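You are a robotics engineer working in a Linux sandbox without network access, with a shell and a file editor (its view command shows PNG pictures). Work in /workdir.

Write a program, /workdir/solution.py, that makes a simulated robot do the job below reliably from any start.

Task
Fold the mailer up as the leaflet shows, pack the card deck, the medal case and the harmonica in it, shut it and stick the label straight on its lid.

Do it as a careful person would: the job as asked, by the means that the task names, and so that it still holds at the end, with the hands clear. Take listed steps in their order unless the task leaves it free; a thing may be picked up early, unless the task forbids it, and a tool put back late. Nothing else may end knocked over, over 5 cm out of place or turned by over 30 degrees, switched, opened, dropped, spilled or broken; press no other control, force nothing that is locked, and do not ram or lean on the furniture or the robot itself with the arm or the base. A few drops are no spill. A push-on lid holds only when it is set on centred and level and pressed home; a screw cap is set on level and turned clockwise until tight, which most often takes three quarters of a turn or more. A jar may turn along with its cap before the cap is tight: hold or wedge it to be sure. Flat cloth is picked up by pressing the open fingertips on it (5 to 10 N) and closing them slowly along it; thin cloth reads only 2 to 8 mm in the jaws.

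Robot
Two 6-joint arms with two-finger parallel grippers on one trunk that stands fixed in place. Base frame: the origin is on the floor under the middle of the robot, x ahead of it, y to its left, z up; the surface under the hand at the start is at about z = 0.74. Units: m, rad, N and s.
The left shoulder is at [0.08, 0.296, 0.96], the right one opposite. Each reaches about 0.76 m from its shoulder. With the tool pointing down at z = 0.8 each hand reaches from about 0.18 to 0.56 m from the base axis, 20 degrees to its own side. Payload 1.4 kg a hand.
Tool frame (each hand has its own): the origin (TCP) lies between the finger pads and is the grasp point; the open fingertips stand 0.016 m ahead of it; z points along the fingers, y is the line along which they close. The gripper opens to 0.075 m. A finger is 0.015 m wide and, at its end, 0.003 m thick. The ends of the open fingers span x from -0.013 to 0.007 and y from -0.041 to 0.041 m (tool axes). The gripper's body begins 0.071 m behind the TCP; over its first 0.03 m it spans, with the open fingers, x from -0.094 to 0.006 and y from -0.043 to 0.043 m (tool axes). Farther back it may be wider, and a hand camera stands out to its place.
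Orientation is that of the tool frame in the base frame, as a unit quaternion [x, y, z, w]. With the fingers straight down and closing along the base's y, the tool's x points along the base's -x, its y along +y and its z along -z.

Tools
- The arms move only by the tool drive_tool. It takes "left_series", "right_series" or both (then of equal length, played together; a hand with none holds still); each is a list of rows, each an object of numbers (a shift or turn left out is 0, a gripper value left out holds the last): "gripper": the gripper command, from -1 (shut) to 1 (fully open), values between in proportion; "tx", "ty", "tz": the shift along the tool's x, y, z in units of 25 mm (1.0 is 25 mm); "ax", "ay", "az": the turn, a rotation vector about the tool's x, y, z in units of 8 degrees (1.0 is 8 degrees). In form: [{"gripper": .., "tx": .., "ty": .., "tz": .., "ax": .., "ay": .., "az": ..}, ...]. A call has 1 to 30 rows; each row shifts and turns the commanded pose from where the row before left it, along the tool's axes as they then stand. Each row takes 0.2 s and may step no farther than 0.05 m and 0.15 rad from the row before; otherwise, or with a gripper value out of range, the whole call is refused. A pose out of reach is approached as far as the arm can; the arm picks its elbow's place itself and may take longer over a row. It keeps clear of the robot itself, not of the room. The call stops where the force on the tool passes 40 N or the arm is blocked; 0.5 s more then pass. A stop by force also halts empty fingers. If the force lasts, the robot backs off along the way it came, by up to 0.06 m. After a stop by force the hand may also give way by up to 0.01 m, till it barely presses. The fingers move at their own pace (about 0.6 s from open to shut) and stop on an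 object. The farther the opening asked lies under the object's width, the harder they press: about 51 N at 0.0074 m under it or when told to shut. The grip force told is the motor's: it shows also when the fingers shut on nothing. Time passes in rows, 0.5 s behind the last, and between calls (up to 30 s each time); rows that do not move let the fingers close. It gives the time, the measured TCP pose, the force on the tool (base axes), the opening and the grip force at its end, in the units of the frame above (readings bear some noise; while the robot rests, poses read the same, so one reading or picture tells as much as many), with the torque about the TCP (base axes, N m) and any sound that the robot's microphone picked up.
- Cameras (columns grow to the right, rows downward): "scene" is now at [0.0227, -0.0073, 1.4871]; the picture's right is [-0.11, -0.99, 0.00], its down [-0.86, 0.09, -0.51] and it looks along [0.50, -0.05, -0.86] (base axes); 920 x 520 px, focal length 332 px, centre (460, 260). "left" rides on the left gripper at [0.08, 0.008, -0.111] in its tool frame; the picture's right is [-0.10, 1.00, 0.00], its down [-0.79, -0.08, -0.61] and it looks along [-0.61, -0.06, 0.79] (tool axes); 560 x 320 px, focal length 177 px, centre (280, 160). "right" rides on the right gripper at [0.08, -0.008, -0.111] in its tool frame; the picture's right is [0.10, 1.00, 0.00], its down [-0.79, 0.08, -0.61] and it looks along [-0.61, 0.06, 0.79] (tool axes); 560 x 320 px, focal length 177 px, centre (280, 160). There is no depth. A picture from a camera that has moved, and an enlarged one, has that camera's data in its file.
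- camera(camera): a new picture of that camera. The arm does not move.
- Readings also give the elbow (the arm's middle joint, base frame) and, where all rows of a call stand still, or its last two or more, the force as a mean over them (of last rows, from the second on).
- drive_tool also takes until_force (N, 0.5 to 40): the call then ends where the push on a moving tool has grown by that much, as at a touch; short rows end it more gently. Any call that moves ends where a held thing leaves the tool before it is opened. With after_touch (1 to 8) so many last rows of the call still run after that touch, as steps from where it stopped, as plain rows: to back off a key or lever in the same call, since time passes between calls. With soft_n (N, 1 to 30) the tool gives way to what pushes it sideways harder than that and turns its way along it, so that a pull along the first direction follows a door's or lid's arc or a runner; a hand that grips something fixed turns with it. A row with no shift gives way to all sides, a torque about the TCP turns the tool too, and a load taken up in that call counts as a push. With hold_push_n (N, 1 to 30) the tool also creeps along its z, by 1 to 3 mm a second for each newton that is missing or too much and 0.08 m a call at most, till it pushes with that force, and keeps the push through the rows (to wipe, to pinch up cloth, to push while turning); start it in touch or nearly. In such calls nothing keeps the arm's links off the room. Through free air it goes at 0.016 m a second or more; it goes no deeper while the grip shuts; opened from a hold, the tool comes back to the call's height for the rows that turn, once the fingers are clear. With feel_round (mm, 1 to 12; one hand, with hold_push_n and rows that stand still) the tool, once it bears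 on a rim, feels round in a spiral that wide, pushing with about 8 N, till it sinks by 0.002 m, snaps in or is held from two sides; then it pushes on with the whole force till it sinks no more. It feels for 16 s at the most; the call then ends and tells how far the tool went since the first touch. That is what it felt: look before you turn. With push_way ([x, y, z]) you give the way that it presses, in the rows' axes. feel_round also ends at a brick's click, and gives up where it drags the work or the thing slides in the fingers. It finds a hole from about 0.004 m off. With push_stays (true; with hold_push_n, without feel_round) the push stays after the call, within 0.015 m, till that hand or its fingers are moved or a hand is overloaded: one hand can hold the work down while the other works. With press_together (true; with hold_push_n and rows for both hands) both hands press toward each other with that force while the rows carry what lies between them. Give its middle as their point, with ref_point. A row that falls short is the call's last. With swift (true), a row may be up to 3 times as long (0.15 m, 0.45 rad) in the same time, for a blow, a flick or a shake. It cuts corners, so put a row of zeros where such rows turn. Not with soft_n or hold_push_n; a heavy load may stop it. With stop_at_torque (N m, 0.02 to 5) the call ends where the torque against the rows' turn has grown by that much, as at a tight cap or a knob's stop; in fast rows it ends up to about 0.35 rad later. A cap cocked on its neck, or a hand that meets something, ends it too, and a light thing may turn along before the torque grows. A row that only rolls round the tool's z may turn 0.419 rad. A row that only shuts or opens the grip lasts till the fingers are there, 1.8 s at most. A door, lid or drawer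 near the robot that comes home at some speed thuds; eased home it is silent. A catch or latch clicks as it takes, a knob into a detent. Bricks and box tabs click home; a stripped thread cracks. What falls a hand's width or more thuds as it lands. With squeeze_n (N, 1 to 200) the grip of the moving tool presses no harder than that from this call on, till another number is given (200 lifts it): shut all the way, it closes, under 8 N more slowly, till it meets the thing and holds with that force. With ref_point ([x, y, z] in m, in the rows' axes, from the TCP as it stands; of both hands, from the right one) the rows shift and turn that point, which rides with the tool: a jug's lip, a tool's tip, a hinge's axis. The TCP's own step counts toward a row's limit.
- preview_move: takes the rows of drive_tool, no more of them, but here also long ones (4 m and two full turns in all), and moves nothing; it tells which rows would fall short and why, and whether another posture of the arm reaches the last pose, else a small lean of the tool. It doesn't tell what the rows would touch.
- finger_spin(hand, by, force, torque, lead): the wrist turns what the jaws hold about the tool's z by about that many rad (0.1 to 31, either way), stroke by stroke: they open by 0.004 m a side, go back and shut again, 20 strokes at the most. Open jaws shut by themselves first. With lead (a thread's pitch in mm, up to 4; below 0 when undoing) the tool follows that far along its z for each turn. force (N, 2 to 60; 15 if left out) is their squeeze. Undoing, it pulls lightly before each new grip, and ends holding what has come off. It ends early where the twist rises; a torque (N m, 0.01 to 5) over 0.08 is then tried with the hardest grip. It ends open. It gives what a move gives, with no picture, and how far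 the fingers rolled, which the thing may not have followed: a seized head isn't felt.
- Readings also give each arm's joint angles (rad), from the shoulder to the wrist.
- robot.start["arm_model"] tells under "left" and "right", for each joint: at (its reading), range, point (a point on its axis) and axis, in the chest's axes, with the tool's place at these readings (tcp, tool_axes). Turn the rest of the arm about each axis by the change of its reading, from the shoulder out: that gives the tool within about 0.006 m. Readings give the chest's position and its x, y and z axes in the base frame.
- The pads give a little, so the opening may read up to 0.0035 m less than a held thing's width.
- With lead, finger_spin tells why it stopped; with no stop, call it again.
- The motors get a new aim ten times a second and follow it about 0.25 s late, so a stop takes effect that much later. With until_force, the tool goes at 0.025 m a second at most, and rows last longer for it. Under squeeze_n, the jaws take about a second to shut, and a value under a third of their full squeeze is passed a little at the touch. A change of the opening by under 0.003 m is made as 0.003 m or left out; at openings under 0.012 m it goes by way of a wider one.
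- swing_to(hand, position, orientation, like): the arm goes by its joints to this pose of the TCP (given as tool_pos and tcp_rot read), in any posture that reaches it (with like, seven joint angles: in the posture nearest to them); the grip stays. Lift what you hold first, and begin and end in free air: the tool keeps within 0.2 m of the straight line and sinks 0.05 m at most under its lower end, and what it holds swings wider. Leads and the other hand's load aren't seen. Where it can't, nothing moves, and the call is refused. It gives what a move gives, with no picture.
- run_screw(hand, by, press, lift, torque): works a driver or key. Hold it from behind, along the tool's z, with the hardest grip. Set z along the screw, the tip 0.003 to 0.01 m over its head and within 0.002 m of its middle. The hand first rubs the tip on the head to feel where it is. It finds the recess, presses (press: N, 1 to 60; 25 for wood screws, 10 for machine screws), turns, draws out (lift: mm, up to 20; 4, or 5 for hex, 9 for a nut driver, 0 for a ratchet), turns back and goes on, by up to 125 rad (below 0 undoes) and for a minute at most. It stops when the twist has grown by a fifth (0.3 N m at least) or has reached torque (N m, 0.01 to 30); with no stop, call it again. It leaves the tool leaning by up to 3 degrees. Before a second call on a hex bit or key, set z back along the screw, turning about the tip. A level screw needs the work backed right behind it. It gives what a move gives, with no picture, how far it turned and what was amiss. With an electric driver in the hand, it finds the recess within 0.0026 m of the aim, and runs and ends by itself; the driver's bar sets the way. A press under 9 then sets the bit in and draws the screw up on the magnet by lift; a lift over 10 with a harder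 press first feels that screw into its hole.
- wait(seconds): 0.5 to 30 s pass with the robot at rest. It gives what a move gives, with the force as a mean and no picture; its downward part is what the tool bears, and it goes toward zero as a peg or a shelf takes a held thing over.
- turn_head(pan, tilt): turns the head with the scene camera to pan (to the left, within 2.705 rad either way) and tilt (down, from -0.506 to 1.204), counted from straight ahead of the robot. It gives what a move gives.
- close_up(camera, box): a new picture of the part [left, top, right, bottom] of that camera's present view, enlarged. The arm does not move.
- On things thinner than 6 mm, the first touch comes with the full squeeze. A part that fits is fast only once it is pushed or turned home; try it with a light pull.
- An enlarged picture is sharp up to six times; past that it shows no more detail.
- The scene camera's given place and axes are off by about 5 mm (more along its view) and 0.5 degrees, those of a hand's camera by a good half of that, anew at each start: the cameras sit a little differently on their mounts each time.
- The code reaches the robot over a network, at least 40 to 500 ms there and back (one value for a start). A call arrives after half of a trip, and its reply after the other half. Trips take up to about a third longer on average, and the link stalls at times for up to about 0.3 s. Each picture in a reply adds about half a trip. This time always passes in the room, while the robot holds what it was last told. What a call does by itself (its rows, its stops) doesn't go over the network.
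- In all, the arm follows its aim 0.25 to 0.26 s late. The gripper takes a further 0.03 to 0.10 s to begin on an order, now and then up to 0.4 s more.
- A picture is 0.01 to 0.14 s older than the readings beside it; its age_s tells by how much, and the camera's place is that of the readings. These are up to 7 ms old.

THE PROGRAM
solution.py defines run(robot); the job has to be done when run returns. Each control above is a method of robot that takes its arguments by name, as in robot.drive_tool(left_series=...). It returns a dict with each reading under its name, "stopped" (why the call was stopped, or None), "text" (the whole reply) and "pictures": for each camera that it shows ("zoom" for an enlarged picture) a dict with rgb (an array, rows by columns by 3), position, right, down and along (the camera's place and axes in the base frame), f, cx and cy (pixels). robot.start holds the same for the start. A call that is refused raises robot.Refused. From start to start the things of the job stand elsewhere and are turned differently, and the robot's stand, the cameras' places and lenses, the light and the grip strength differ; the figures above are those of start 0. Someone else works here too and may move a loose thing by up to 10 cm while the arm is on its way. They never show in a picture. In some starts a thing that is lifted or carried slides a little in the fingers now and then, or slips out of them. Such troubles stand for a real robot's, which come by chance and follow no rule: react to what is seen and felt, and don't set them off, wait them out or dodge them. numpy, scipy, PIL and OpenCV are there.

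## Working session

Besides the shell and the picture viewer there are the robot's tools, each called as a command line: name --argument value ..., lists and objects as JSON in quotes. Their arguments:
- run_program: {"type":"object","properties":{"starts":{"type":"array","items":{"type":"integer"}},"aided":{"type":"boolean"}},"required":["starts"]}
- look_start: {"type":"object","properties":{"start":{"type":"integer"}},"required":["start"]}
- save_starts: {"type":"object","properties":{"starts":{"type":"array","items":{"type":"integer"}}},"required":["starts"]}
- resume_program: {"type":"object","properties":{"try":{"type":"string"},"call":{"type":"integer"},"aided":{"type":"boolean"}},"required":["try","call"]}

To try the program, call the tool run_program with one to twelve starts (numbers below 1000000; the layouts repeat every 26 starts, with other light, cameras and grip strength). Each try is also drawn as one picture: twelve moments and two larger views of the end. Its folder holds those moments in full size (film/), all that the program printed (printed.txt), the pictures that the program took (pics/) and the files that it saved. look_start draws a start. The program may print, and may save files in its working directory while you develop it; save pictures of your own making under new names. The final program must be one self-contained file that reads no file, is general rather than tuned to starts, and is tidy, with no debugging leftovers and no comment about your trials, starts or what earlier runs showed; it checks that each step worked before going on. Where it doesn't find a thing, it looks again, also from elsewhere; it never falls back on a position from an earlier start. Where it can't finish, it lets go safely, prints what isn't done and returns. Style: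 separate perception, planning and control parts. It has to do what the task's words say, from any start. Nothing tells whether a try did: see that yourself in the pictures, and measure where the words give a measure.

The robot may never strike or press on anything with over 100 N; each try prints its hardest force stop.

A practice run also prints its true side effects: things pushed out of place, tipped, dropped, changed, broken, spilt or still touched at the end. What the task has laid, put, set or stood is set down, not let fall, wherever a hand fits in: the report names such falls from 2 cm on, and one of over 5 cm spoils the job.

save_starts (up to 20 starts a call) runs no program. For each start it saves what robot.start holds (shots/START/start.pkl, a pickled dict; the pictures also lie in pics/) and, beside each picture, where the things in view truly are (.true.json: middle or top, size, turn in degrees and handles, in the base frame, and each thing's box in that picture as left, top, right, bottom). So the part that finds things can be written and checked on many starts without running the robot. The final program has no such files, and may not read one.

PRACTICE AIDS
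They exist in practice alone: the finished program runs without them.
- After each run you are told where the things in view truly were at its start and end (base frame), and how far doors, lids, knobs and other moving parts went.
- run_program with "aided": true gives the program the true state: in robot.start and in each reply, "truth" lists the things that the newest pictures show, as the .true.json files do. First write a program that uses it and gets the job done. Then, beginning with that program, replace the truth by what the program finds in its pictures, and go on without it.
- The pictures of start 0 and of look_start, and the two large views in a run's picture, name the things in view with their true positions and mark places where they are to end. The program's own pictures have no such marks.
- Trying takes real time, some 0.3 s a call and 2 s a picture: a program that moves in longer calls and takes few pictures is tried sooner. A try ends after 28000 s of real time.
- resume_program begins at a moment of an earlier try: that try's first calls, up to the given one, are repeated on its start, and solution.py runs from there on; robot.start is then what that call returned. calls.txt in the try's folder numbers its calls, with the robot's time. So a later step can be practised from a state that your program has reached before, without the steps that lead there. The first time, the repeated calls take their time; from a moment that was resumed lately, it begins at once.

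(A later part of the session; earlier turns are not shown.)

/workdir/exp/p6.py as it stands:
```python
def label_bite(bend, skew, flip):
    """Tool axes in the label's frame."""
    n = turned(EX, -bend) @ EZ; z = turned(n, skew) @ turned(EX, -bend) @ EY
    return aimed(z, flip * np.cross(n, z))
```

```bash
cd /workdir; cat src/e5_layout.py
```

```text
# ======================================================================
# Planning: where things go
# ======================================================================

def outward(arm, points):
    return unit((points - arm.base) * [1, 1, 0])


def poking(arm, points, lean=20):
    """Tool axes in the arm's own plane, leant away from the shoulder."""
    return aimed(leaning(outward(arm, points), lean), -outward(arm, points))


def plan_sightings(room, side, mount, count):
    """Joint angles from which pictures of the flat blank tell most about the arm's errors."""
    arm, random, tries = room.hands[side].arm, np.random.default_rng(0), 2500
    tips = random.uniform([0.24, -0.3, TABLE_Z + 0.14], [0.58, 0.3, TABLE_Z + 0.22], (tries, 3)) + 0.3 * arm.base * EY
    ways = turned(EZ, random.uniform(0, 360, (2, tries))) @ EX
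    poses = frame(aimed(leaning(ways[0], random.uniform(0, 60, tries)), ways[1]), tips)
    q, slack = arm.reach(poses)
    low_q, low_slack = arm.reach(frame(poses[:, :3, :3], tips - 0.13 * EZ))
    q, low_q = q[slack > 0.2], low_q[low_slack > 0.1][:200]
    gaps = room.gaps(side, q, WIDE_OPEN)
    q = q[(np.minimum(*gaps["table"]) > 0.115) & (np.min([np.minimum(*pair) for pair in gaps.values()], 0) > 0.04)]
    cameras, information = arm.true_tool(q) @ mount, []
    for camera in cameras:
        points, _, rates = outline_from(camera[:3, 3], room.mailer)
        x, y, z = place(inverse(camera), points).T
        seen = rates[(np.abs(x) < 1.4 * z) & (y > -0.8 * z) & (y < 0.3 * z) & (points[:, 0] > 0.2)]
        information.append(seen.T @ seen / 0.006 ** 2 * (len(seen) > 60) + np.eye(6))
    white, nudges = whitening(arm, q, mount, np.array(information)), 1e-3 * np.diag(ERROR_SPREAD)
    rates = white @ np.stack([camera_nudges(arm, q, mount, arm.errors + d, cameras) for d in nudges], -1) / 1e-3
    gains = np.swapaxes(rates, 1, 2) @ rates
    tip_rates = np.stack([place(arm.true_tool(low_q, arm.errors + d) - arm.true_tool(low_q), TIP) for d in nudges], -1)
    tip_rates = tip_rates.reshape(-1, len(nudges))
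    known, chosen = np.eye(len(nudges)), []
    for _ in range(count):
        best = np.argmin(np.sum(np.linalg.inv(known + gains) * (tip_rates.T @ tip_rates), axis=(1, 2)))
        known = known + gains[best]
        chosen.append(q[best])
        q, gains = np.delete(q, best, 0), np.delete(gains, best, 0)
    tour = [room.hands[side].aim]
    while chosen:
        tour.append(chosen.pop(np.argmin([np.abs(angles - tour[-1]).max() for angles in chosen])))
    return tour[1:]


def tool_margin(room, side, poses, opening, skip=()):
    """How freely the arm takes these tool poses (m): its reach, and its gaps to all but the table and the other arm."""
    q, slack = room.hands[side].arm.reach(poses.reshape(-1, 4, 4))
    margin = np.minimum(slack * 0.08, 0.02)
    live = margin > -0.005
    if live.any():
        gaps = room.gaps(side, q[live], opening, skip=[*skip, "arm"])
        del gaps["table"]
        margin[live] = np.minimum(margin[live], np.min([np.minimum(*pair) for pair in gaps.values()], axis=0))
    return margin.reshape(poses.shape[:-2])


def fixed_gap(room, points):
    return np.min([block.distance(points) for name, block in room.blocks.items() if name not in ITEMS], axis=0)


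def choose_station(room, wanted, footprint, work):
    """The pose nearest to a wanted one where the mailer's footprint and the hands' paths for some work find room."""
    shifts = np.stack(np.meshgrid(np.arange(-0.06, 0.04, 0.015), np.arange(-0.03, 0.2, 0.015), np.arange(-20, 21, 10)), -1)
    shifts = shifts.reshape(-1, 3)
    numbers = wanted.numbers()[:3] + shifts
    poses = level(*numbers.T, wanted.pose[2, 3])
    tips = place(inverse(wanted.pose), [w.target for _, path in work for w in path])
    support = place(poses, np.r_[tips[tips[:, 2] < 0.005], PANELS["base"].corners])
    lack = np.maximum(0.02 - fixed_gap(room, place(poses, footprint)).min(1), 0)
    lack += np.maximum(room.table.outside(support).max(1) + 0.015, 0)
    for side, path in work:
        tools = poses[:, None] @ inverse(wanted.pose) @ np.array([w.pose for w in some(path, min(len(path), 5))])
        margin = tool_margin(room, side, tools, path[0].opening, ["mailer", *ITEMS])
        lack += np.maximum(0.012 - margin.min(1), 0)
    cost = 20 * lack + np.linalg.norm(shifts * [1.5, 1, 0.003], axis=1)
    return wanted.moved(*numbers[np.argmin(cost)])


def walls_work(mailer):
    lifted = mailer.folded({"back wall": 35})
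    return [("left", flick(mailer, "back wall", 6)), ("left", wing_lift(raising(mailer), "back wall")),
            ("left", wing_lift(rocking(mailer), "front wall")), ("left", wall_overfold(lifted, "back wall")),
            ("right", wall_overfold(lifted.folded({"front wall": 20}), "front wall"))]


def side_work(mailer, side):
    return [(side, flick(mailer, side + " outer wall", 4)), (side, side_roll(mailer, side)),
            (side, side_clasp(rolled(mailer, side, 50, 48, 110), side)), (side, side_closing(mailer, side)),
            (OTHER[side], [wall_pinch(mailer, OTHER[side])])]


def plan_stations(room):
    """Where the mailer is to lie for its long walls and for each side; and the ground that this work covers."""
    upright = {"back wall": 88, "front wall": 88}
    sides = spots_on([side + part for side in SIDES for part in ROLL] + ["base"], 0.01)
    swept = np.concatenate([spots_on(PANELS, 0.01)] + [sides @ turned(EZ, turn).T for turn in (-13, -26, -39)])
    stations, covered = {}, []
    for name, wanted, footprint, work in (
            ("walls", Mailer(0.413, 0.002, -51), swept, walls_work),
            ("left", Mailer(0.4, 0.036, -90).folded(upright), sides, lambda mailer: side_work(mailer, "left")),
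            ("right", Mailer(0.39, 0, -90).folded(upright), sides[sides[:, 0] > -0.1], lambda mailer: side_work(mailer, "right"))):
        stations[name] = station = choose_station(room, wanted, footprint, work(wanted))
        tips = np.array([place(w.pose, TIP) for _, path in work(station) for w in path])
        covered += [place(station.pose, footprint), *(tips[tips[:, 2] < TABLE_Z + 0.03] + 0.03 * way for way in (EX, -EX, EY, -EY))]
    return stations, np.concatenate(covered)


def plan_slide(room, mailer, goal):
    """Poses, close together, by way of which the flat blank slides to a goal clear of things."""
    random, tries, middle = np.random.default_rng(0), 400, np.array([0, 0.052, 0])
    turn = wrap(goal.yaw - mailer.yaw)
    begin, end = (np.tile(np.r_[m.point(*middle)[:2], mailer.yaw], (tries, 1)) for m in (mailer, goal))
    end[:, 2] += turn - 360 * np.sign(turn) * (np.arange(tries) % 4 == 3)
    via = begin + (end - begin) * random.random((tries, 1))
    via[1:, :2] += random.normal(0, 0.07, (tries - 1, 2))
    scale = np.array([1, 1, 0.004])
    legs = [np.linalg.norm((b - a) * scale, axis=1) for a, b in ((begin, via), (via, end))]

    def poses_along(k, counts):
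        rows = np.concatenate([np.linspace(begin[k], via[k], counts[0], endpoint=False), np.linspace(via[k], end[k], counts[1])])
        return level(*np.moveaxis(rows, -1, 0), mailer.pose[2, 3]) @ frame(origin=-middle)

    outlines = place(poses_along(slice(None), (10, 11)), OUTLINE[::3])
    cost = legs[0] + legs[1] + 5 * np.maximum(0.36 - via[:, 0], 0)
    for name, block in room.blocks.items():
        lack = np.maximum(0.03 - block.distance(outlines).min(-1), 0).mean(0)
        cost += lack * (15 if name in ITEMS else 300)
    best = np.argmin(cost)
    poses = poses_along(best, (int(legs[0][best] / 0.02) + 1, int(legs[1][best] / 0.02) + 2))
    return [mailer.moved(*T[:2, 3], yaw_of(T)) for T in poses]


def plan_drag(room, stages):
    """Tracks for two fingertips, far apart on the flat card, that drag it through as many stages as they can."""
    lying = stages[0].lying()
    spots = spots_on(lying, 0.045, 0.014)
    tracks = place(np.array([stage.pose for stage in stages]), spots).swapaxes(0, 1)
    lasts, postures = {}, {}
    for side, hand in room.hands.items():
        axes = poking(hand.arm, tracks)
        poses = frame(axes, tracks - axes @ TIP)
        postures[side] = hand.arm.reach(poses.reshape(-1, 4, 4))[0].reshape(len(spots), -1, 6)
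        free = (tool_margin(room, side, poses, 0, ["mailer"]) > 0.015) & (room.table.outside(tracks) < -0.015)
        lasts[side] = np.cumprod(free, axis=1).sum(1) - 1
    last = np.minimum(lasts["left"][:, None], lasts["right"])
    span = np.linalg.norm(spots[:, None] - spots, axis=-1)
    merit = np.where(last > 0, last / (len(stages) - 1) * np.clip((span - 0.1) / 0.2, 0, 1) ** 2 + 0.1 * span, 0)
    for i, j in zip(*np.unravel_index(np.argsort(-merit, axis=None)[:np.sum(merit > 0)], merit.shape)):
        if all(room.robot_margin("left", postures["left"][i, k], [(postures["right"][j, k], 0)]) > 0.035
               for k in some(range(last[i, j] + 1), 4)):
            return {"left": tracks[i, :last[i, j] + 1], "right": tracks[j, :last[i, j] + 1]}
    return None


class Ground:
    """A map of how far each spot of the table is from some points."""

    STEP, CORNER = 0.005, np.array([-0.2, -1.0])

    def __init__(self, points):
        free = np.ones((300, 400), np.uint8)
        free[self.cells(points)] = 0
        self.map = cv2.distanceTransform(free, cv2.DIST_L2, 5) * self.STEP

    def cells(self, points):
        return tuple(np.moveaxis(np.clip((points[..., :2] - self.CORNER) / self.STEP, 0, [299, 399]).astype(int), -1, 0))

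    def gap(self, poses, size):
        """How far an item of this size at these poses is from the points."""
        body = np.array([(x, y, 0) for x in np.linspace(-0.5, 0.5, 5) for y in (-0.5, 0, 0.5)]) * size
        return self.map[self.cells(place(poses, body))].min(-1)


PAD = np.array([-0.002, 0.0, 0.009])


def grasps_of(item):
    """Tool poses, in an item's frame, that take it across its width."""
    poses = []
    for flip in (0, 180):
        for tilt in (-30, -15, 0, 12, 24, 36, 48):
            axes = aimed(-EZ, turned(EZ, flip) @ EX) @ turned(EY, -tilt)
            lowest = (axes @ (TIP_CORNERS - PAD).T)[2].min()
            poses.append(frame(axes, EZ * (0.003 - item.size[2] / 2 - lowest) - axes @ PAD))
    return np.array(poses)


def plan_transfer(room, name, places, costs, lift, skip=()):
    """The hand, grasp and place that suit best for moving an item to one of some places; and the margin (m)."""
    item, skip, plans = room.blocks[name], [name, *skip], []
    grasps = grasps_of(item)

    def margins(side, poses, opening, rise):
        return np.min([tool_margin(room, side, frame(origin=up * EZ) @ poses, opening, skip) for up in (0, rise / 2, rise)], 0)

    for side in SIDES:
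        pick = margins(side, item.pose @ grasps, WIDE_OPEN, 0.035)
        usable = np.argsort(-pick)[:max(np.sum(pick > 0), 1)]
        put = margins(side, places[:, None] @ grasps[usable], item.size[1] + 0.012, lift)
        margin = np.minimum(pick[usable], put)
        merit = margin + 0.1 * (pick[usable] + put) - costs[:, None] + 0.005 * -SIGN[side] * item.centre[1]
        k, g = np.unravel_index(np.argmax(merit), merit.shape)
        plans.append((merit[k, g], side, grasps[usable[g]], places[k], margin[k, g]))
    return max(plans, key=lambda plan: plan[0])[1:]


def parking_places(room, name, ground):
    """Poses on free ground for an item, lengthwise to an arm, and what speaks against each."""
    item = room.blocks[name]
    x, y, turn = (v.ravel() for v in np.meshgrid(np.arange(0.24, 0.67, 0.02), np.arange(-0.62, 0.63, 0.02), (-40, 0, 40, 180)))
    poses = level(x, y, np.degrees(np.arctan2(y - 0.3 * np.sign(y), x - 0.08)) + turn, item.centre[2])
    jaws = place(poses, np.array([(u, v, 0) for u in (-0.05, 0, 0.05) for v in (-0.045, 0.045)]))
    others = np.min([block.distance(jaws).min(1) for other, block in room.blocks.items() if other != name], axis=0)
    lack = np.maximum(0.035 - ground.gap(poses, item.size), 0) + np.maximum(0.025 - others, 0)
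    lack += np.maximum(room.table.outside(jaws).max(1) + 0.025, 0)
    costs = lack + 0.02 * np.linalg.norm(poses[:, :2, 3] - item.centre[:2], axis=1) + 0.05 * np.maximum(x - 0.55, 0)
    best = np.argsort(costs)[:120]
    return poses[best], costs[best]
```

```bash
cd /workdir; wc exp/p4.py exp/p5.py exp/p6.py exp/lab1.py exp/lab2.py; cat exp/p4.py | cut -c1-300; ls -t exp | head -20
```

```text
   39   544  3861 exp/p4.py
  129  2021 13641 exp/p5.py
    4    31   196 exp/p6.py
   18   229  1677 exp/lab1.py
   22   196  1610 exp/lab2.py
  212  3021 20985 total
def bites(points, ways):
    """Tool poses in the flat blank's axes that bite a panel at points, pointing along ways (deg)."""
    return np.array([frame(A, np.array([*p, 0]) - A @ PAD) for p in points for a in ways for d in [turned(EZ, a) @ EX] for f in (1, -1) for A in [aimed(d, f * np.cross(EZ, d))]])
def plan_clamp(room, side, panel, G, states, others=(), down=0, opening=.024):
    arm = room.hands[side].arm; score = np.full(len(G), .025); why = np.zeros(len(G), object)
    def cut(live, v, name):
        idx = np.flatnonzero(live); why[idx[v < score[idx]]] = name; score[idx] = np.minimum(score[idx], v)
    for k, m in enumerate(states):
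        q, slack = arm.reach(m.frames()[panel] @ G); cut(score > -9, slack * .08, 'slack%d' % k); live = score > min(0, np.sort(score)[-8:][0] - 1e-9); q = q[live]
        qc = q - down * arm.jacobian(q, PAD)[:, 2] / JOINT_STIFFNESS; o = opening if k == 0 else .003
        for n, (f, r) in room.gaps(side, q, o, mailer=m, skip=['arm', panel]).items(): cut(live, np.minimum(f + .008, r), n + str(k))
        cut(live, room.gaps(side, q, o, mailer=m, skip=['arm'])['mailer'][1] + .01, 'palm')
        for a in (q, qc): cut(live, room.robot_margin(side, a, others), 'robot')
    k = np.argmax(score); log('   check clamp', side, panel, mm(score[k]), why[k], mm(place(G[k], PAD)), np.round(G[k][:3, 2], 2), np.round(G[k][:3, 0], 2))
    return G[k], score[k]
def biting(m, panel, G, **k): return held(m.frames()[panel] @ G, **k)
def clamp(b, side, panel, G, down=0, opening=.024):
    w = biting(b.m, panel, G, opening=opening)
    b.travel(side, w.but(-.04 * w.axes[:, 2])); b.c.move(side, w, pace=.012); b.c.move(side, *[w.but(opening=0)] * 4, w.but(opening=0, force=-down * EZ)); b.st(side, 'clamp')
def unclamp(b, side, opening=.024):
    w = b.hands[side].goal.but(force=0 * EZ); b.c.move(side, w, *[w.but(opening=opening)] * 3, w.but(-.05 * w.axes[:, 2], opening=opening), pace=.012)
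def front_bites(side): return bites([(SIGN[side] * x, -.114) for x in (.035, .05, .065)], range(30, 151, 15))
def wing_touches(m, P, top):
    name = P + ' lid wing'; a = m.angles[name]; l0 = m.angles['lid']
    T = sweep(m, name, (SIGN[P] * .138, .188), np.r_[a - 20, np.linspace(a, top, 19)], .14, a - 5, lambda x: {'lid': l0 + 7 * np.cos(np.radians(x)) * np.clip((x - a) / 14, 0, 1)}); T[0].mailer = m
    return T
def fold_wing(b, P, top=152, hold=10):
    name = P + ' lid wing'; m = b.m; path, margin = plan_pokes(b.room, P, wing_touches(m, P, top)); I = inverse(m.pose)[:3, :3]; see = dict(half=.16, at=(SIGN[P] * .05, .03, .11))
    log('   check wing', name, 'margin %.3f' % margin, [np.round(I @ w.axes[:, 2], 1).tolist() for w in path[::6]])
    b.travel(P, path[0]); b.c.move(P, *path[:10], pace=.01); b.look(**see, need={name: 70}); b.c.move(P, *path[10:], pace=.01); b.st(P, 'wing end'); b.look(**see, need={name: top}); b.c.wait(hold)
    w = path[len(path) // 2].but(force=0 * EZ)
    b.c.move(P, *[p.but(force=0 * EZ) for p in path[:len(path) // 2:-2]], w, w.but(-.04 * w.axes[:, 2]), pace=.015)
    b.look('rest', **see, need={name: 90}); assume(b, **{name: 90})
def crank_tuck(b, P, top=150, hold=10):
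    m = b.m; s = SIGN[P]; a = m.angles['tuck flap']; st = [m.folded({'tuck flap': x}) for x in np.linspace(a, top, 6)]; see = dict(half=.16, at=(0, .03, .15))
    G, _ = plan_clamp(b.room, P, 'tuck flap', bites([(s * x, y) for x in (.062, .068) for y in (.275, .287, .297)], [90 + s * d for d in range(60, 181, 10)]), st, None)
    clamp(b, P, 'tuck flap', G); path = [biting(m.folded({'tuck flap': x}), 'tuck flap', G, opening=0) for x in np.linspace(a, top, 16)]
    b.c.move(P, *path, pace=.012); b.st(P, 'cranked'); b.look(**see, need={'tuck flap': top}); b.c.wait(hold)
    b.c.move(P, *path[:8:-1], pace=.012); unclamp(b, P); b.look('rest', **see, need={'tuck flap': 85}); assume(b, tuck_flap=85)
t2.py
t1.py
all.py
s1.py
lab2.py
lab1.py
p6.py
lab0.py
p5.py
lid2.py
lid1.py
p4.py
p3.py
pack1.py
right3.py
p2.py
right2.py
right1.py
side2.py
prim.py
```

```bash
cd /workdir; cat exp/p5.py | cut -c1-330
```

```text
def clamp2(b, grips, opening=.024, force=200):
    """grips: side -> (panel, G)"""
    W = {s: biting(b.m, *g, opening=opening) for s, g in grips.items()}
    for s, w in W.items(): b.travel(s, w.but(-.04 * w.axes[:, 2]))
    b.c.follow(.012, **{s: [w] + [w.but(opening=0)] * 4 for s, w in W.items()})
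    for s in W: b.st(s, 'clamp')
def unclamp2(b, sides, opening=.024):
    W = {s: b.hands[s].goal.but(force=0 * EZ) for s in sides}
    b.c.follow(.012, **{s: [w] + [w.but(opening=opening)] * 3 + [w.but(-.05 * w.axes[:, 2], opening=opening)] for s, w in W.items()})
def crank_wings(b, top=105, rest=52):
    m = b.m; see = dict(half=.17, at=(0, .03, .11)); grips = {}
    for s in SIDES: grips[s] = (s + ' lid wing', bites([(SIGN[s] * .132, .205)], [90 + SIGN[s] * 125])[int(s == 'left')])
    way = lambda s, a: biting(m.folded({s + ' lid wing': a}), *grips[s], opening=0, force=-3 * EZ)
    log('   check arms', b.room.robot_margin('right', b.hands['right'].arm.reach(way('right', top).pose)[0], postures(b, 'left', [way('left', rest)], 1)))
    clamp2(b, grips); b.c.follow(.012, **{s: [way(s, m.angles[s + ' lid wing'])] for s in SIDES})
    for s in SIDES:
        b.c.move(s, *[way(s, a) for a in np.linspace(m.angles[s + ' lid wing'], top, 12)], pace=.012); b.st(s); b.look('cranked', **see, need={s + ' lid wing': top})
        b.c.move(s, *[way(s, a) for a in np.linspace(top, rest, 6)], pace=.012)
    b.room.mailer = m.folded({s + ' lid wing': rest for s in SIDES}); unclamp2(b, SIDES)
    b.look('rest', **see, need={s + ' lid wing': 55 for s in SIDES}); assume(b, left_lid_wing=55, right_lid_wing=55)
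def crank_tuck(b, P, top=114, back=32, hold=10):
    m = b.m; s = SIGN[P]; H = OTHER[P]; a = m.angles['tuck flap']; l0 = m.angles['lid']; see = dict(half=.17, at=(0, .03, .13))
    st = [m.folded({'tuck flap': a + (top - a) * t, 'lid': l0 - back * t}) for t in np.linspace(0, 1, 16)]
    G, _ = plan_clamp(b.room, P, 'tuck flap', bites([(s * .055, .294)], [270 - s * d for d in range(30, 51, 5)]), st[::3], [])
    path = [biting(x, 'tuck flap', G, opening=0, force=-2 * EZ) for x in st]
    K, _ = plan_clamp(b.room, H, 'front wall', front_bites(H), [m], postures(b, P, path, 4), 10); clamp(b, H, 'front wall', K, 10)
    clamp2(b, {P: ('tuck flap', G)})
    b.c.move(P, *path, pace=.012); b.st(P, 'cranked'); b.look(**see, need={'tuck flap': top}); b.c.wait(hold)
    end = m.folded({'tuck flap': 62}); b.c.move(P, biting(end, 'tuck flap', G, opening=0), pace=.012); b.room.mailer = end; unclamp2(b, [P]); unclamp(b, H); b.look('rest', **see, need={'tuck flap': 60}); assume(b, tuck_flap=60)
def corner_path(m, P, camera, top=102, lid=66):
    name = P + ' lid wing'; s = SIGN[P]; l0 = m.angles['lid']; path, states = [], []
    for out, lift, l in [(.055, .008, l0), (.03, .008, l0), (.015, .008, l0), (0, .008, l0)] + [(0, -.002, x) for x in np.linspace(l0, lid, 9)]:
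        st = m.folded({name: top, 'lid': l}); F = st.frames(); side = F['lid'][:3, 0] * s
        low = place(F[name], [s * .113, .217, -CARD / 2]); high = place(F['tuck flap'], [s * .062, .26, -CARD / 2]); y = unit(low - high)
        z = -side + m.way(0, 1, 0) * .25; z = unit(z - y * (y @ z)); A = aimed(z, camera * np.cross(y, z)); opening = np.linalg.norm(low - high)
        path.append(Waypoint(A, low + side * out + F['lid'][:3, 1] * lift, fingertip(A, y, opening), opening, -side * 1.2 * (out == 0) - EZ * 1.2 * np.clip((l - l0) / 12, 0, 1)))
        states.append(st.folded({name: max(m.angles[name], np.degrees(np.arccos(np.clip(out / .026 - .21, -1, 1))))}))
    return path, states
def carry_lid(b):
    m = b.m; see = dict(half=.17, at=(0, .03, .11)); paths = {}; need = {s + ' lid wing': 95 for s in SIDES}
    for s in SIDES:
        options = [corner_path(m, s, c) for c in (1, -1)]
        for o in options: b.check2(s, *o)
        paths[s] = max(options, key=lambda o: b.hands[s].arm.reach(np.array([w.pose for w in o[0]]))[1].min())[0]; b.check(s, *paths[s])
    for s in SIDES: b.travel(s, paths[s][0])
    for part in (slice(0, 5), slice(5, 9), slice(9, 13)):
        b.c.follow(.008, **{s: p[part] for s, p in paths.items()}); b.st('left'); b.st('right'); b.look(**see, need=need)
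    b.c.wait(12); b.c.follow(.008, **{s: [p[-2].but(force=0 * EZ), p[-4].but(force=0 * EZ)] + [p[-4].but(m.way(SIGN[s], 0, .5) * d, force=0 * EZ) for d in (.012, .05)] for s, p in paths.items()}); b.look('rest', **see, need=need); assume(b, lid=40, left_lid_wing=89, right_lid_wing=89)
def straddle_path(m, P, x=.0, tilt=25, camera=1):
    l0, t0 = m.angles['lid'], m.angles['tuck flap']; s = SIGN[P]; path, states = [], []; l1 = max(l0, 44)
    for k, lid, tuck, t, lift, f in ramp([(0, l0, t0, .04, .006, 0), (8, l0, t0 + 4, .04, 0, 1), (30, l1, 85, .04, 0, 4), (60, l1 + 3, 117, .04, 0, 4), (80, 64, 117, .04, 0, 5)], 5):
        st = m.folded({'lid': lid, 'tuck flap': tuck}); F = st.frames()
        front = place(F['tuck flap'], [s * x, .2469 + t, -CARD / 2 - lift]); rear = place(F['lid'], [s * x, .2469 - .04, -CARD / 2 - lift - np.interp(tuck, [70, 90], [.003, 0])])
        y = unit(front - rear); A = aimed(np.cross(m.way(1, 0, 0), y), m.way(camera * s, 0, 0)) @ turned(EY, -tilt); opening = min(WIDE_OPEN, np.linalg.norm(front - rear))
        path.append(Waypoint(A, front, fingertip(A, y, opening) + EX * .005 * np.clip(tilt / 10, -1, 1), opening, -f * EZ)); states.append(st)
    return path, states
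def tuck_in(b, P):
    m = b.m; see = dict(half=.15, at=(0, -.01, .08)); options = [straddle_path(m, P, 0, t, c) for t, c in ((30, 1),)]
    for o in options: b.check2(P, *o); log('   check', np.round(inverse(m.pose)[:3, :3] @ o[0][0].axes[:, 2], 2))
    path, st = options[0]; b.check(P, *path); b.travel(P, path[0].but(-.04 * path[0].axes[:, 2]))
    for part in np.array_split(np.arange(len(path)), 5):
        b.c.move(P, *[path[i] for i in part], pace=.006); b.st(P, 'nom %d %d' % (st[part[-1]].angles['lid'], st[part[-1]].angles['tuck flap'])); b.look(**see, need={'tuck flap': st[part[-1]].angles['tuck flap']})
    w = path[-1].but(force=0 * EZ); w = w.but(point=TIP, target=place(w.pose, TIP)); b.c.move(P, w.but(opening=.07), w.but(.05 * EZ, opening=.07), pace=.008); b.look('rest', **see); assume(b, lid=64, tuck_flap=105)
def press_home(b, P, hold=20):
    m = b.m; see = dict(half=.15, at=(0, -.01, .08)); l0 = m.angles['lid']
    T = sweep(m, 'lid', (0, .228), np.r_[l0 - 12, np.linspace(l0, 90, 6)], .5, l0 - 5); T[0].mailer = m
    path, margin = plan_pokes(b.room, P, T, keys=2); log('   check', margin); b.travel(P, path[0]); b.c.move(P, *path, pace=.008); b.st(P); b.look('pressed', **see)
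    b.c.wait(hold); b.st(P); b.c.move(P, path[-1].but(force=0 * EZ), path[-1].but(.06 * EZ, force=0 * EZ)); b.look('rest', **see); assume(b, lid=90, tuck_flap=90)
def resync(b, side):
    h = b.hands[side]; before = h.arm.solve(h.command)[0] - h.q; t = b.robot.last['time']
    b.c.take(b.robot.swing_to(hand=side, position=[float(v) for v in h.command[:3, 3]], orientation=[float(v) for v in Rotation.from_matrix(h.command[:3, :3]).as_quat()]))
    log('resync', side, mm(before), mm(h.arm.solve(h.command)[0] - h.q), b.robot.last['time'] - t)
def tuck_touches(m, x=.01, t=.036):
    l0, t0 = m.angles['lid'], m.angles['tuck flap']; T = []; l1 = max(l0, 40)
    for k, lid, tuck in ramp([(-10, l0, t0 - 25), (0, l0, t0), (15, l0, t0 + 15), (50, l1 + 2, 118), (80, 66, 118)], 5):
        st = m.folded({'lid': lid, 'tuck flap': tuck}); F = st.frames()['tuck flap']; n = .14 / t * np.clip((tuck - t0) / (118 - t0), 0, 1)
        along = (.16 * np.clip((lid - l0) / 10, 0, 1) - n * (t + .115 * np.cos(np.radians(tuck)))) / .11
        T.append(Touch(place(F, [x, .2469 + t, -CARD / 2]), F[:3, 2], F[:3, 2] * n + F[:3, 1] * along, st.folded({'tuck flap': max(tuck, t0)})))
    return T
def tuck_in(b, P):
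    m = b.m; see = dict(half=.15, at=(0, -.01, .08)); H = OTHER[P]; s = SIGN[H]; T = tuck_touches(m, -s * .01); inward = m.way(-s, 0, 0)
    hold = Waypoint(aimed(leaning(inward, 40), inward), m.point(s * .094, -.048, .0755), (-.009, 0, .011), 0, -9 * EZ); b.check(H, hold)
    path, margin = plan_pokes(b.room, P, T, keys=4, others=postures(b, H, [hold], 1)); log('   check tuck', margin, [np.round(inverse(m.pose)[:3, :3] @ w.axes[:, 2], 1).tolist() for w in path[::6]])
    free = hold.but(force=0 * EZ); b.travel(H, free.but(.02 * EZ - .01 * inward)); resync(b, H); b.c.move(H, free, hold); b.st(H, 'hold')
    b.travel(P, path[0]); b.st(P); resync(b, P); b.st(P)
    for part in np.array_split(np.arange(len(path)), 5):
        a = T[part[-1]].mailer.angles; b.c.move(P, *[path[i] for i in part], pace=.006); b.st(P, 'nom %d %d' % (a['lid'], a['tuck flap'])); b.look(**see, need={'tuck flap': a['tuck flap']})
    w = path[-1].but(force=0 * EZ); b.c.follow(.008, **{P: [w, w.but(-.02 * w.axes[:, 2]), w.but(-.05 * w.axes[:, 2])], H: [hold, free, free.but(.02 * EZ - .03 * inward)]}); b.look('rest', **see); assume(b, lid=64, tuck_flap=105)
def straddle_path(m, P, tilt=32):
    l0, t0 = m.angles['lid'], m.angles['tuck flap']; s = SIGN[P]; path, states = [], []; l1 = max(l0 + 8, 42)
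    def axes(y): return aimed(np.cross(m.way(1, 0, 0), y), m.way(s, 0, 0)) @ turned(EY, -tilt)
    for k, lid, tuck, clear, f in ramp([(-5, l0, t0 - 12, .003, 0), (5, l0, t0 + 5, .006, .5), (30, l0 + 7, 98, .004, 2), (50, l1, 121, 0, 2.5), (70, 63, 121, 0, 2.5)], 5):
        st = m.folded({'lid': lid, 'tuck flap': tuck}); F = st.frames()
        front = place(F['tuck flap'], [0, .2469 + .037, -CARD / 2]); rear = place(F['lid'], [0, .2469 - .036, -CARD / 2 - clear])
        y = unit(front - rear); y = m.way(0, -1, 0) if y[2] > 0 else y; A = axes(y); opening = min(WIDE_OPEN, np.linalg.norm(front - rear))
        path.append(Waypoint(A, front, fingertip(A, y, opening) + EX * .005, opening, -f * EZ)); states.append(st.folded({'tuck flap': max(tuck, t0)}))
    for lid, opening, f in ((64, .055, 2.5), (68, .07, 3), (75, .07, 4), (82, .07, 5), (90, .07, 7)):
        st = m.folded({'lid': lid, 'tuck flap': np.interp(lid, [64, 90], [106, 90])}); y = m.way(0, -1, 0); A = axes(y)
        path.append(Waypoint(A, place(st.frames()['lid'], [0, .2469 - .036, -CARD / 2]), fingertip(A, -y, opening) + EX * .005, opening, -f * EZ)); states.append(st)
    return path, states
def tuck_in(b, P):
    m = b.m; see = dict(half=.15, at=(0, -.01, .08)); path, st = straddle_path(m, P); b.check2(P, path, st); b.check(P, *path)
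    b.travel(P, path[0].but(.015 * EZ)); resync(b, P); n = len(path)
    for part in np.split(np.arange(n), [n - 14, n - 9, n - 5, n - 3]):
        b.c.move(P, *[path[i] for i in part], pace=.006); b.st(P, 'nom %d %d' % (st[part[-1]].angles['lid'], st[part[-1]].angles['tuck flap'])); b.look(**see, need={'tuck flap': st[part[-1]].angles['tuck flap']})
    b.save('pressing'); w = path[-1].but(force=0 * EZ); b.c.move(P, w, w.but(.05 * EZ), pace=.008); b.look('rest', **see); assume(b, lid=85, tuck_flap=95)
def straddle_path(m, P, tilt=32, t=.035):
    l0, t0 = m.angles['lid'], m.angles['tuck flap']; s = SIGN[P]; path, states = [], []; l1 = max(l0 + 8, 40); top = 122
    def axes(y): return aimed(np.cross(m.way(1, 0, 0), y), m.way(s, 0, 0)) @ turned(EY, -tilt)
    for k, lid, tuck, clear, drive in ramp([(-5, l0, t0 - 14, .004, 0), (5, l0, t0 + 5, .008, 0), (30, l0 + 6, 98, .012, .4), (50, l1, top, .012, .7), (60, l1 + 8, top, .004, 1), (80, 66, top, .003, 1.2)], 5):
        st = m.folded({'lid': lid, 'tuck flap': tuck}); F = st.frames()
        front = place(F['tuck flap'], [0, .2469 + t, -CARD / 2]); rear = place(F['lid'], [0, .2469 - .036, -CARD / 2 - clear])
        y = unit(front - rear); y = m.way(0, -1, 0) if y[2] > 0 else y; A = axes(y); opening = min(WIDE_OPEN, np.linalg.norm(front - rear))
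        force = F['tuck flap'][:3, 2] * .125 / t * np.clip((tuck - t0) / (top - t0), 0, 1) + F['lid'][:3, 2] * 2 * drive
        path.append(Waypoint(A, front, fingertip(A, y, opening) + EX * .005, opening, force)); states.append(st.folded({'tuck flap': max(tuck, t0)}))
    for lid, opening, f in ((64, .055, 2.5), (68, .07, 3), (75, .07, 4), (82, .07, 5), (90, .07, 7)):
        st = m.folded({'lid': lid, 'tuck flap': np.interp(lid, [64, 90], [106, 90])}); y = m.way(0, -1, 0); A = axes(y)
        path.append(Waypoint(A, place(st.frames()['lid'], [0, .2469 - .034, -CARD / 2]), fingertip(A, -y, opening) + EX * .005, opening, -f * EZ)); states.append(st)
    return path, states
def tuck_in(b, P):
    m = b.m; see = dict(half=.15, at=(0, -.01, .08)); path, st = straddle_path(m, P); b.check2(P, path, st); b.check(P, *path); H = OTHER[P]; s = SIGN[H]; inward = m.way(-s, 0, 0)
    hold = Waypoint(aimed(leaning(inward, 40), inward), m.point(s * .096, -.05, .0755), (-.007, 0, .013), 0, -9 * EZ); free = hold.but(force=0 * EZ)
    log('   check arms', min(b.room.robot_margin(P, q, postures(b, H, [hold], 1)) for q, _ in postures(b, P, path, 8)), [int(w.opening * 1e3) for w in path])
    b.travel(H, free.but(.02 * EZ - .01 * inward)); resync(b, H); b.c.move(H, free, hold); b.st(H, 'hold')
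    b.travel(P, path[0].but(.015 * EZ)); resync(b, P); n = len(path)
    for k, part in enumerate(np.split(np.arange(n), [n - 15, n - 11, n - 8, n - 5, n - 3])):
        if k == 4: b.c.move(H, free, free.but(.02 * EZ - .04 * inward))
        b.c.move(P, *[path[i] for i in part], pace=.006); b.st(P, 'nom %d %d' % (st[part[-1]].angles['lid'], st[part[-1]].angles['tuck flap'])); b.look(**see, need={'tuck flap': st[part[-1]].angles['tuck flap']})
    b.save('pressing'); w = path[-1].but(force=0 * EZ); b.c.move(P, w, w.but(.05 * EZ), pace=.008); b.look('rest', **see); assume(b, lid=85, tuck_flap=95)
```

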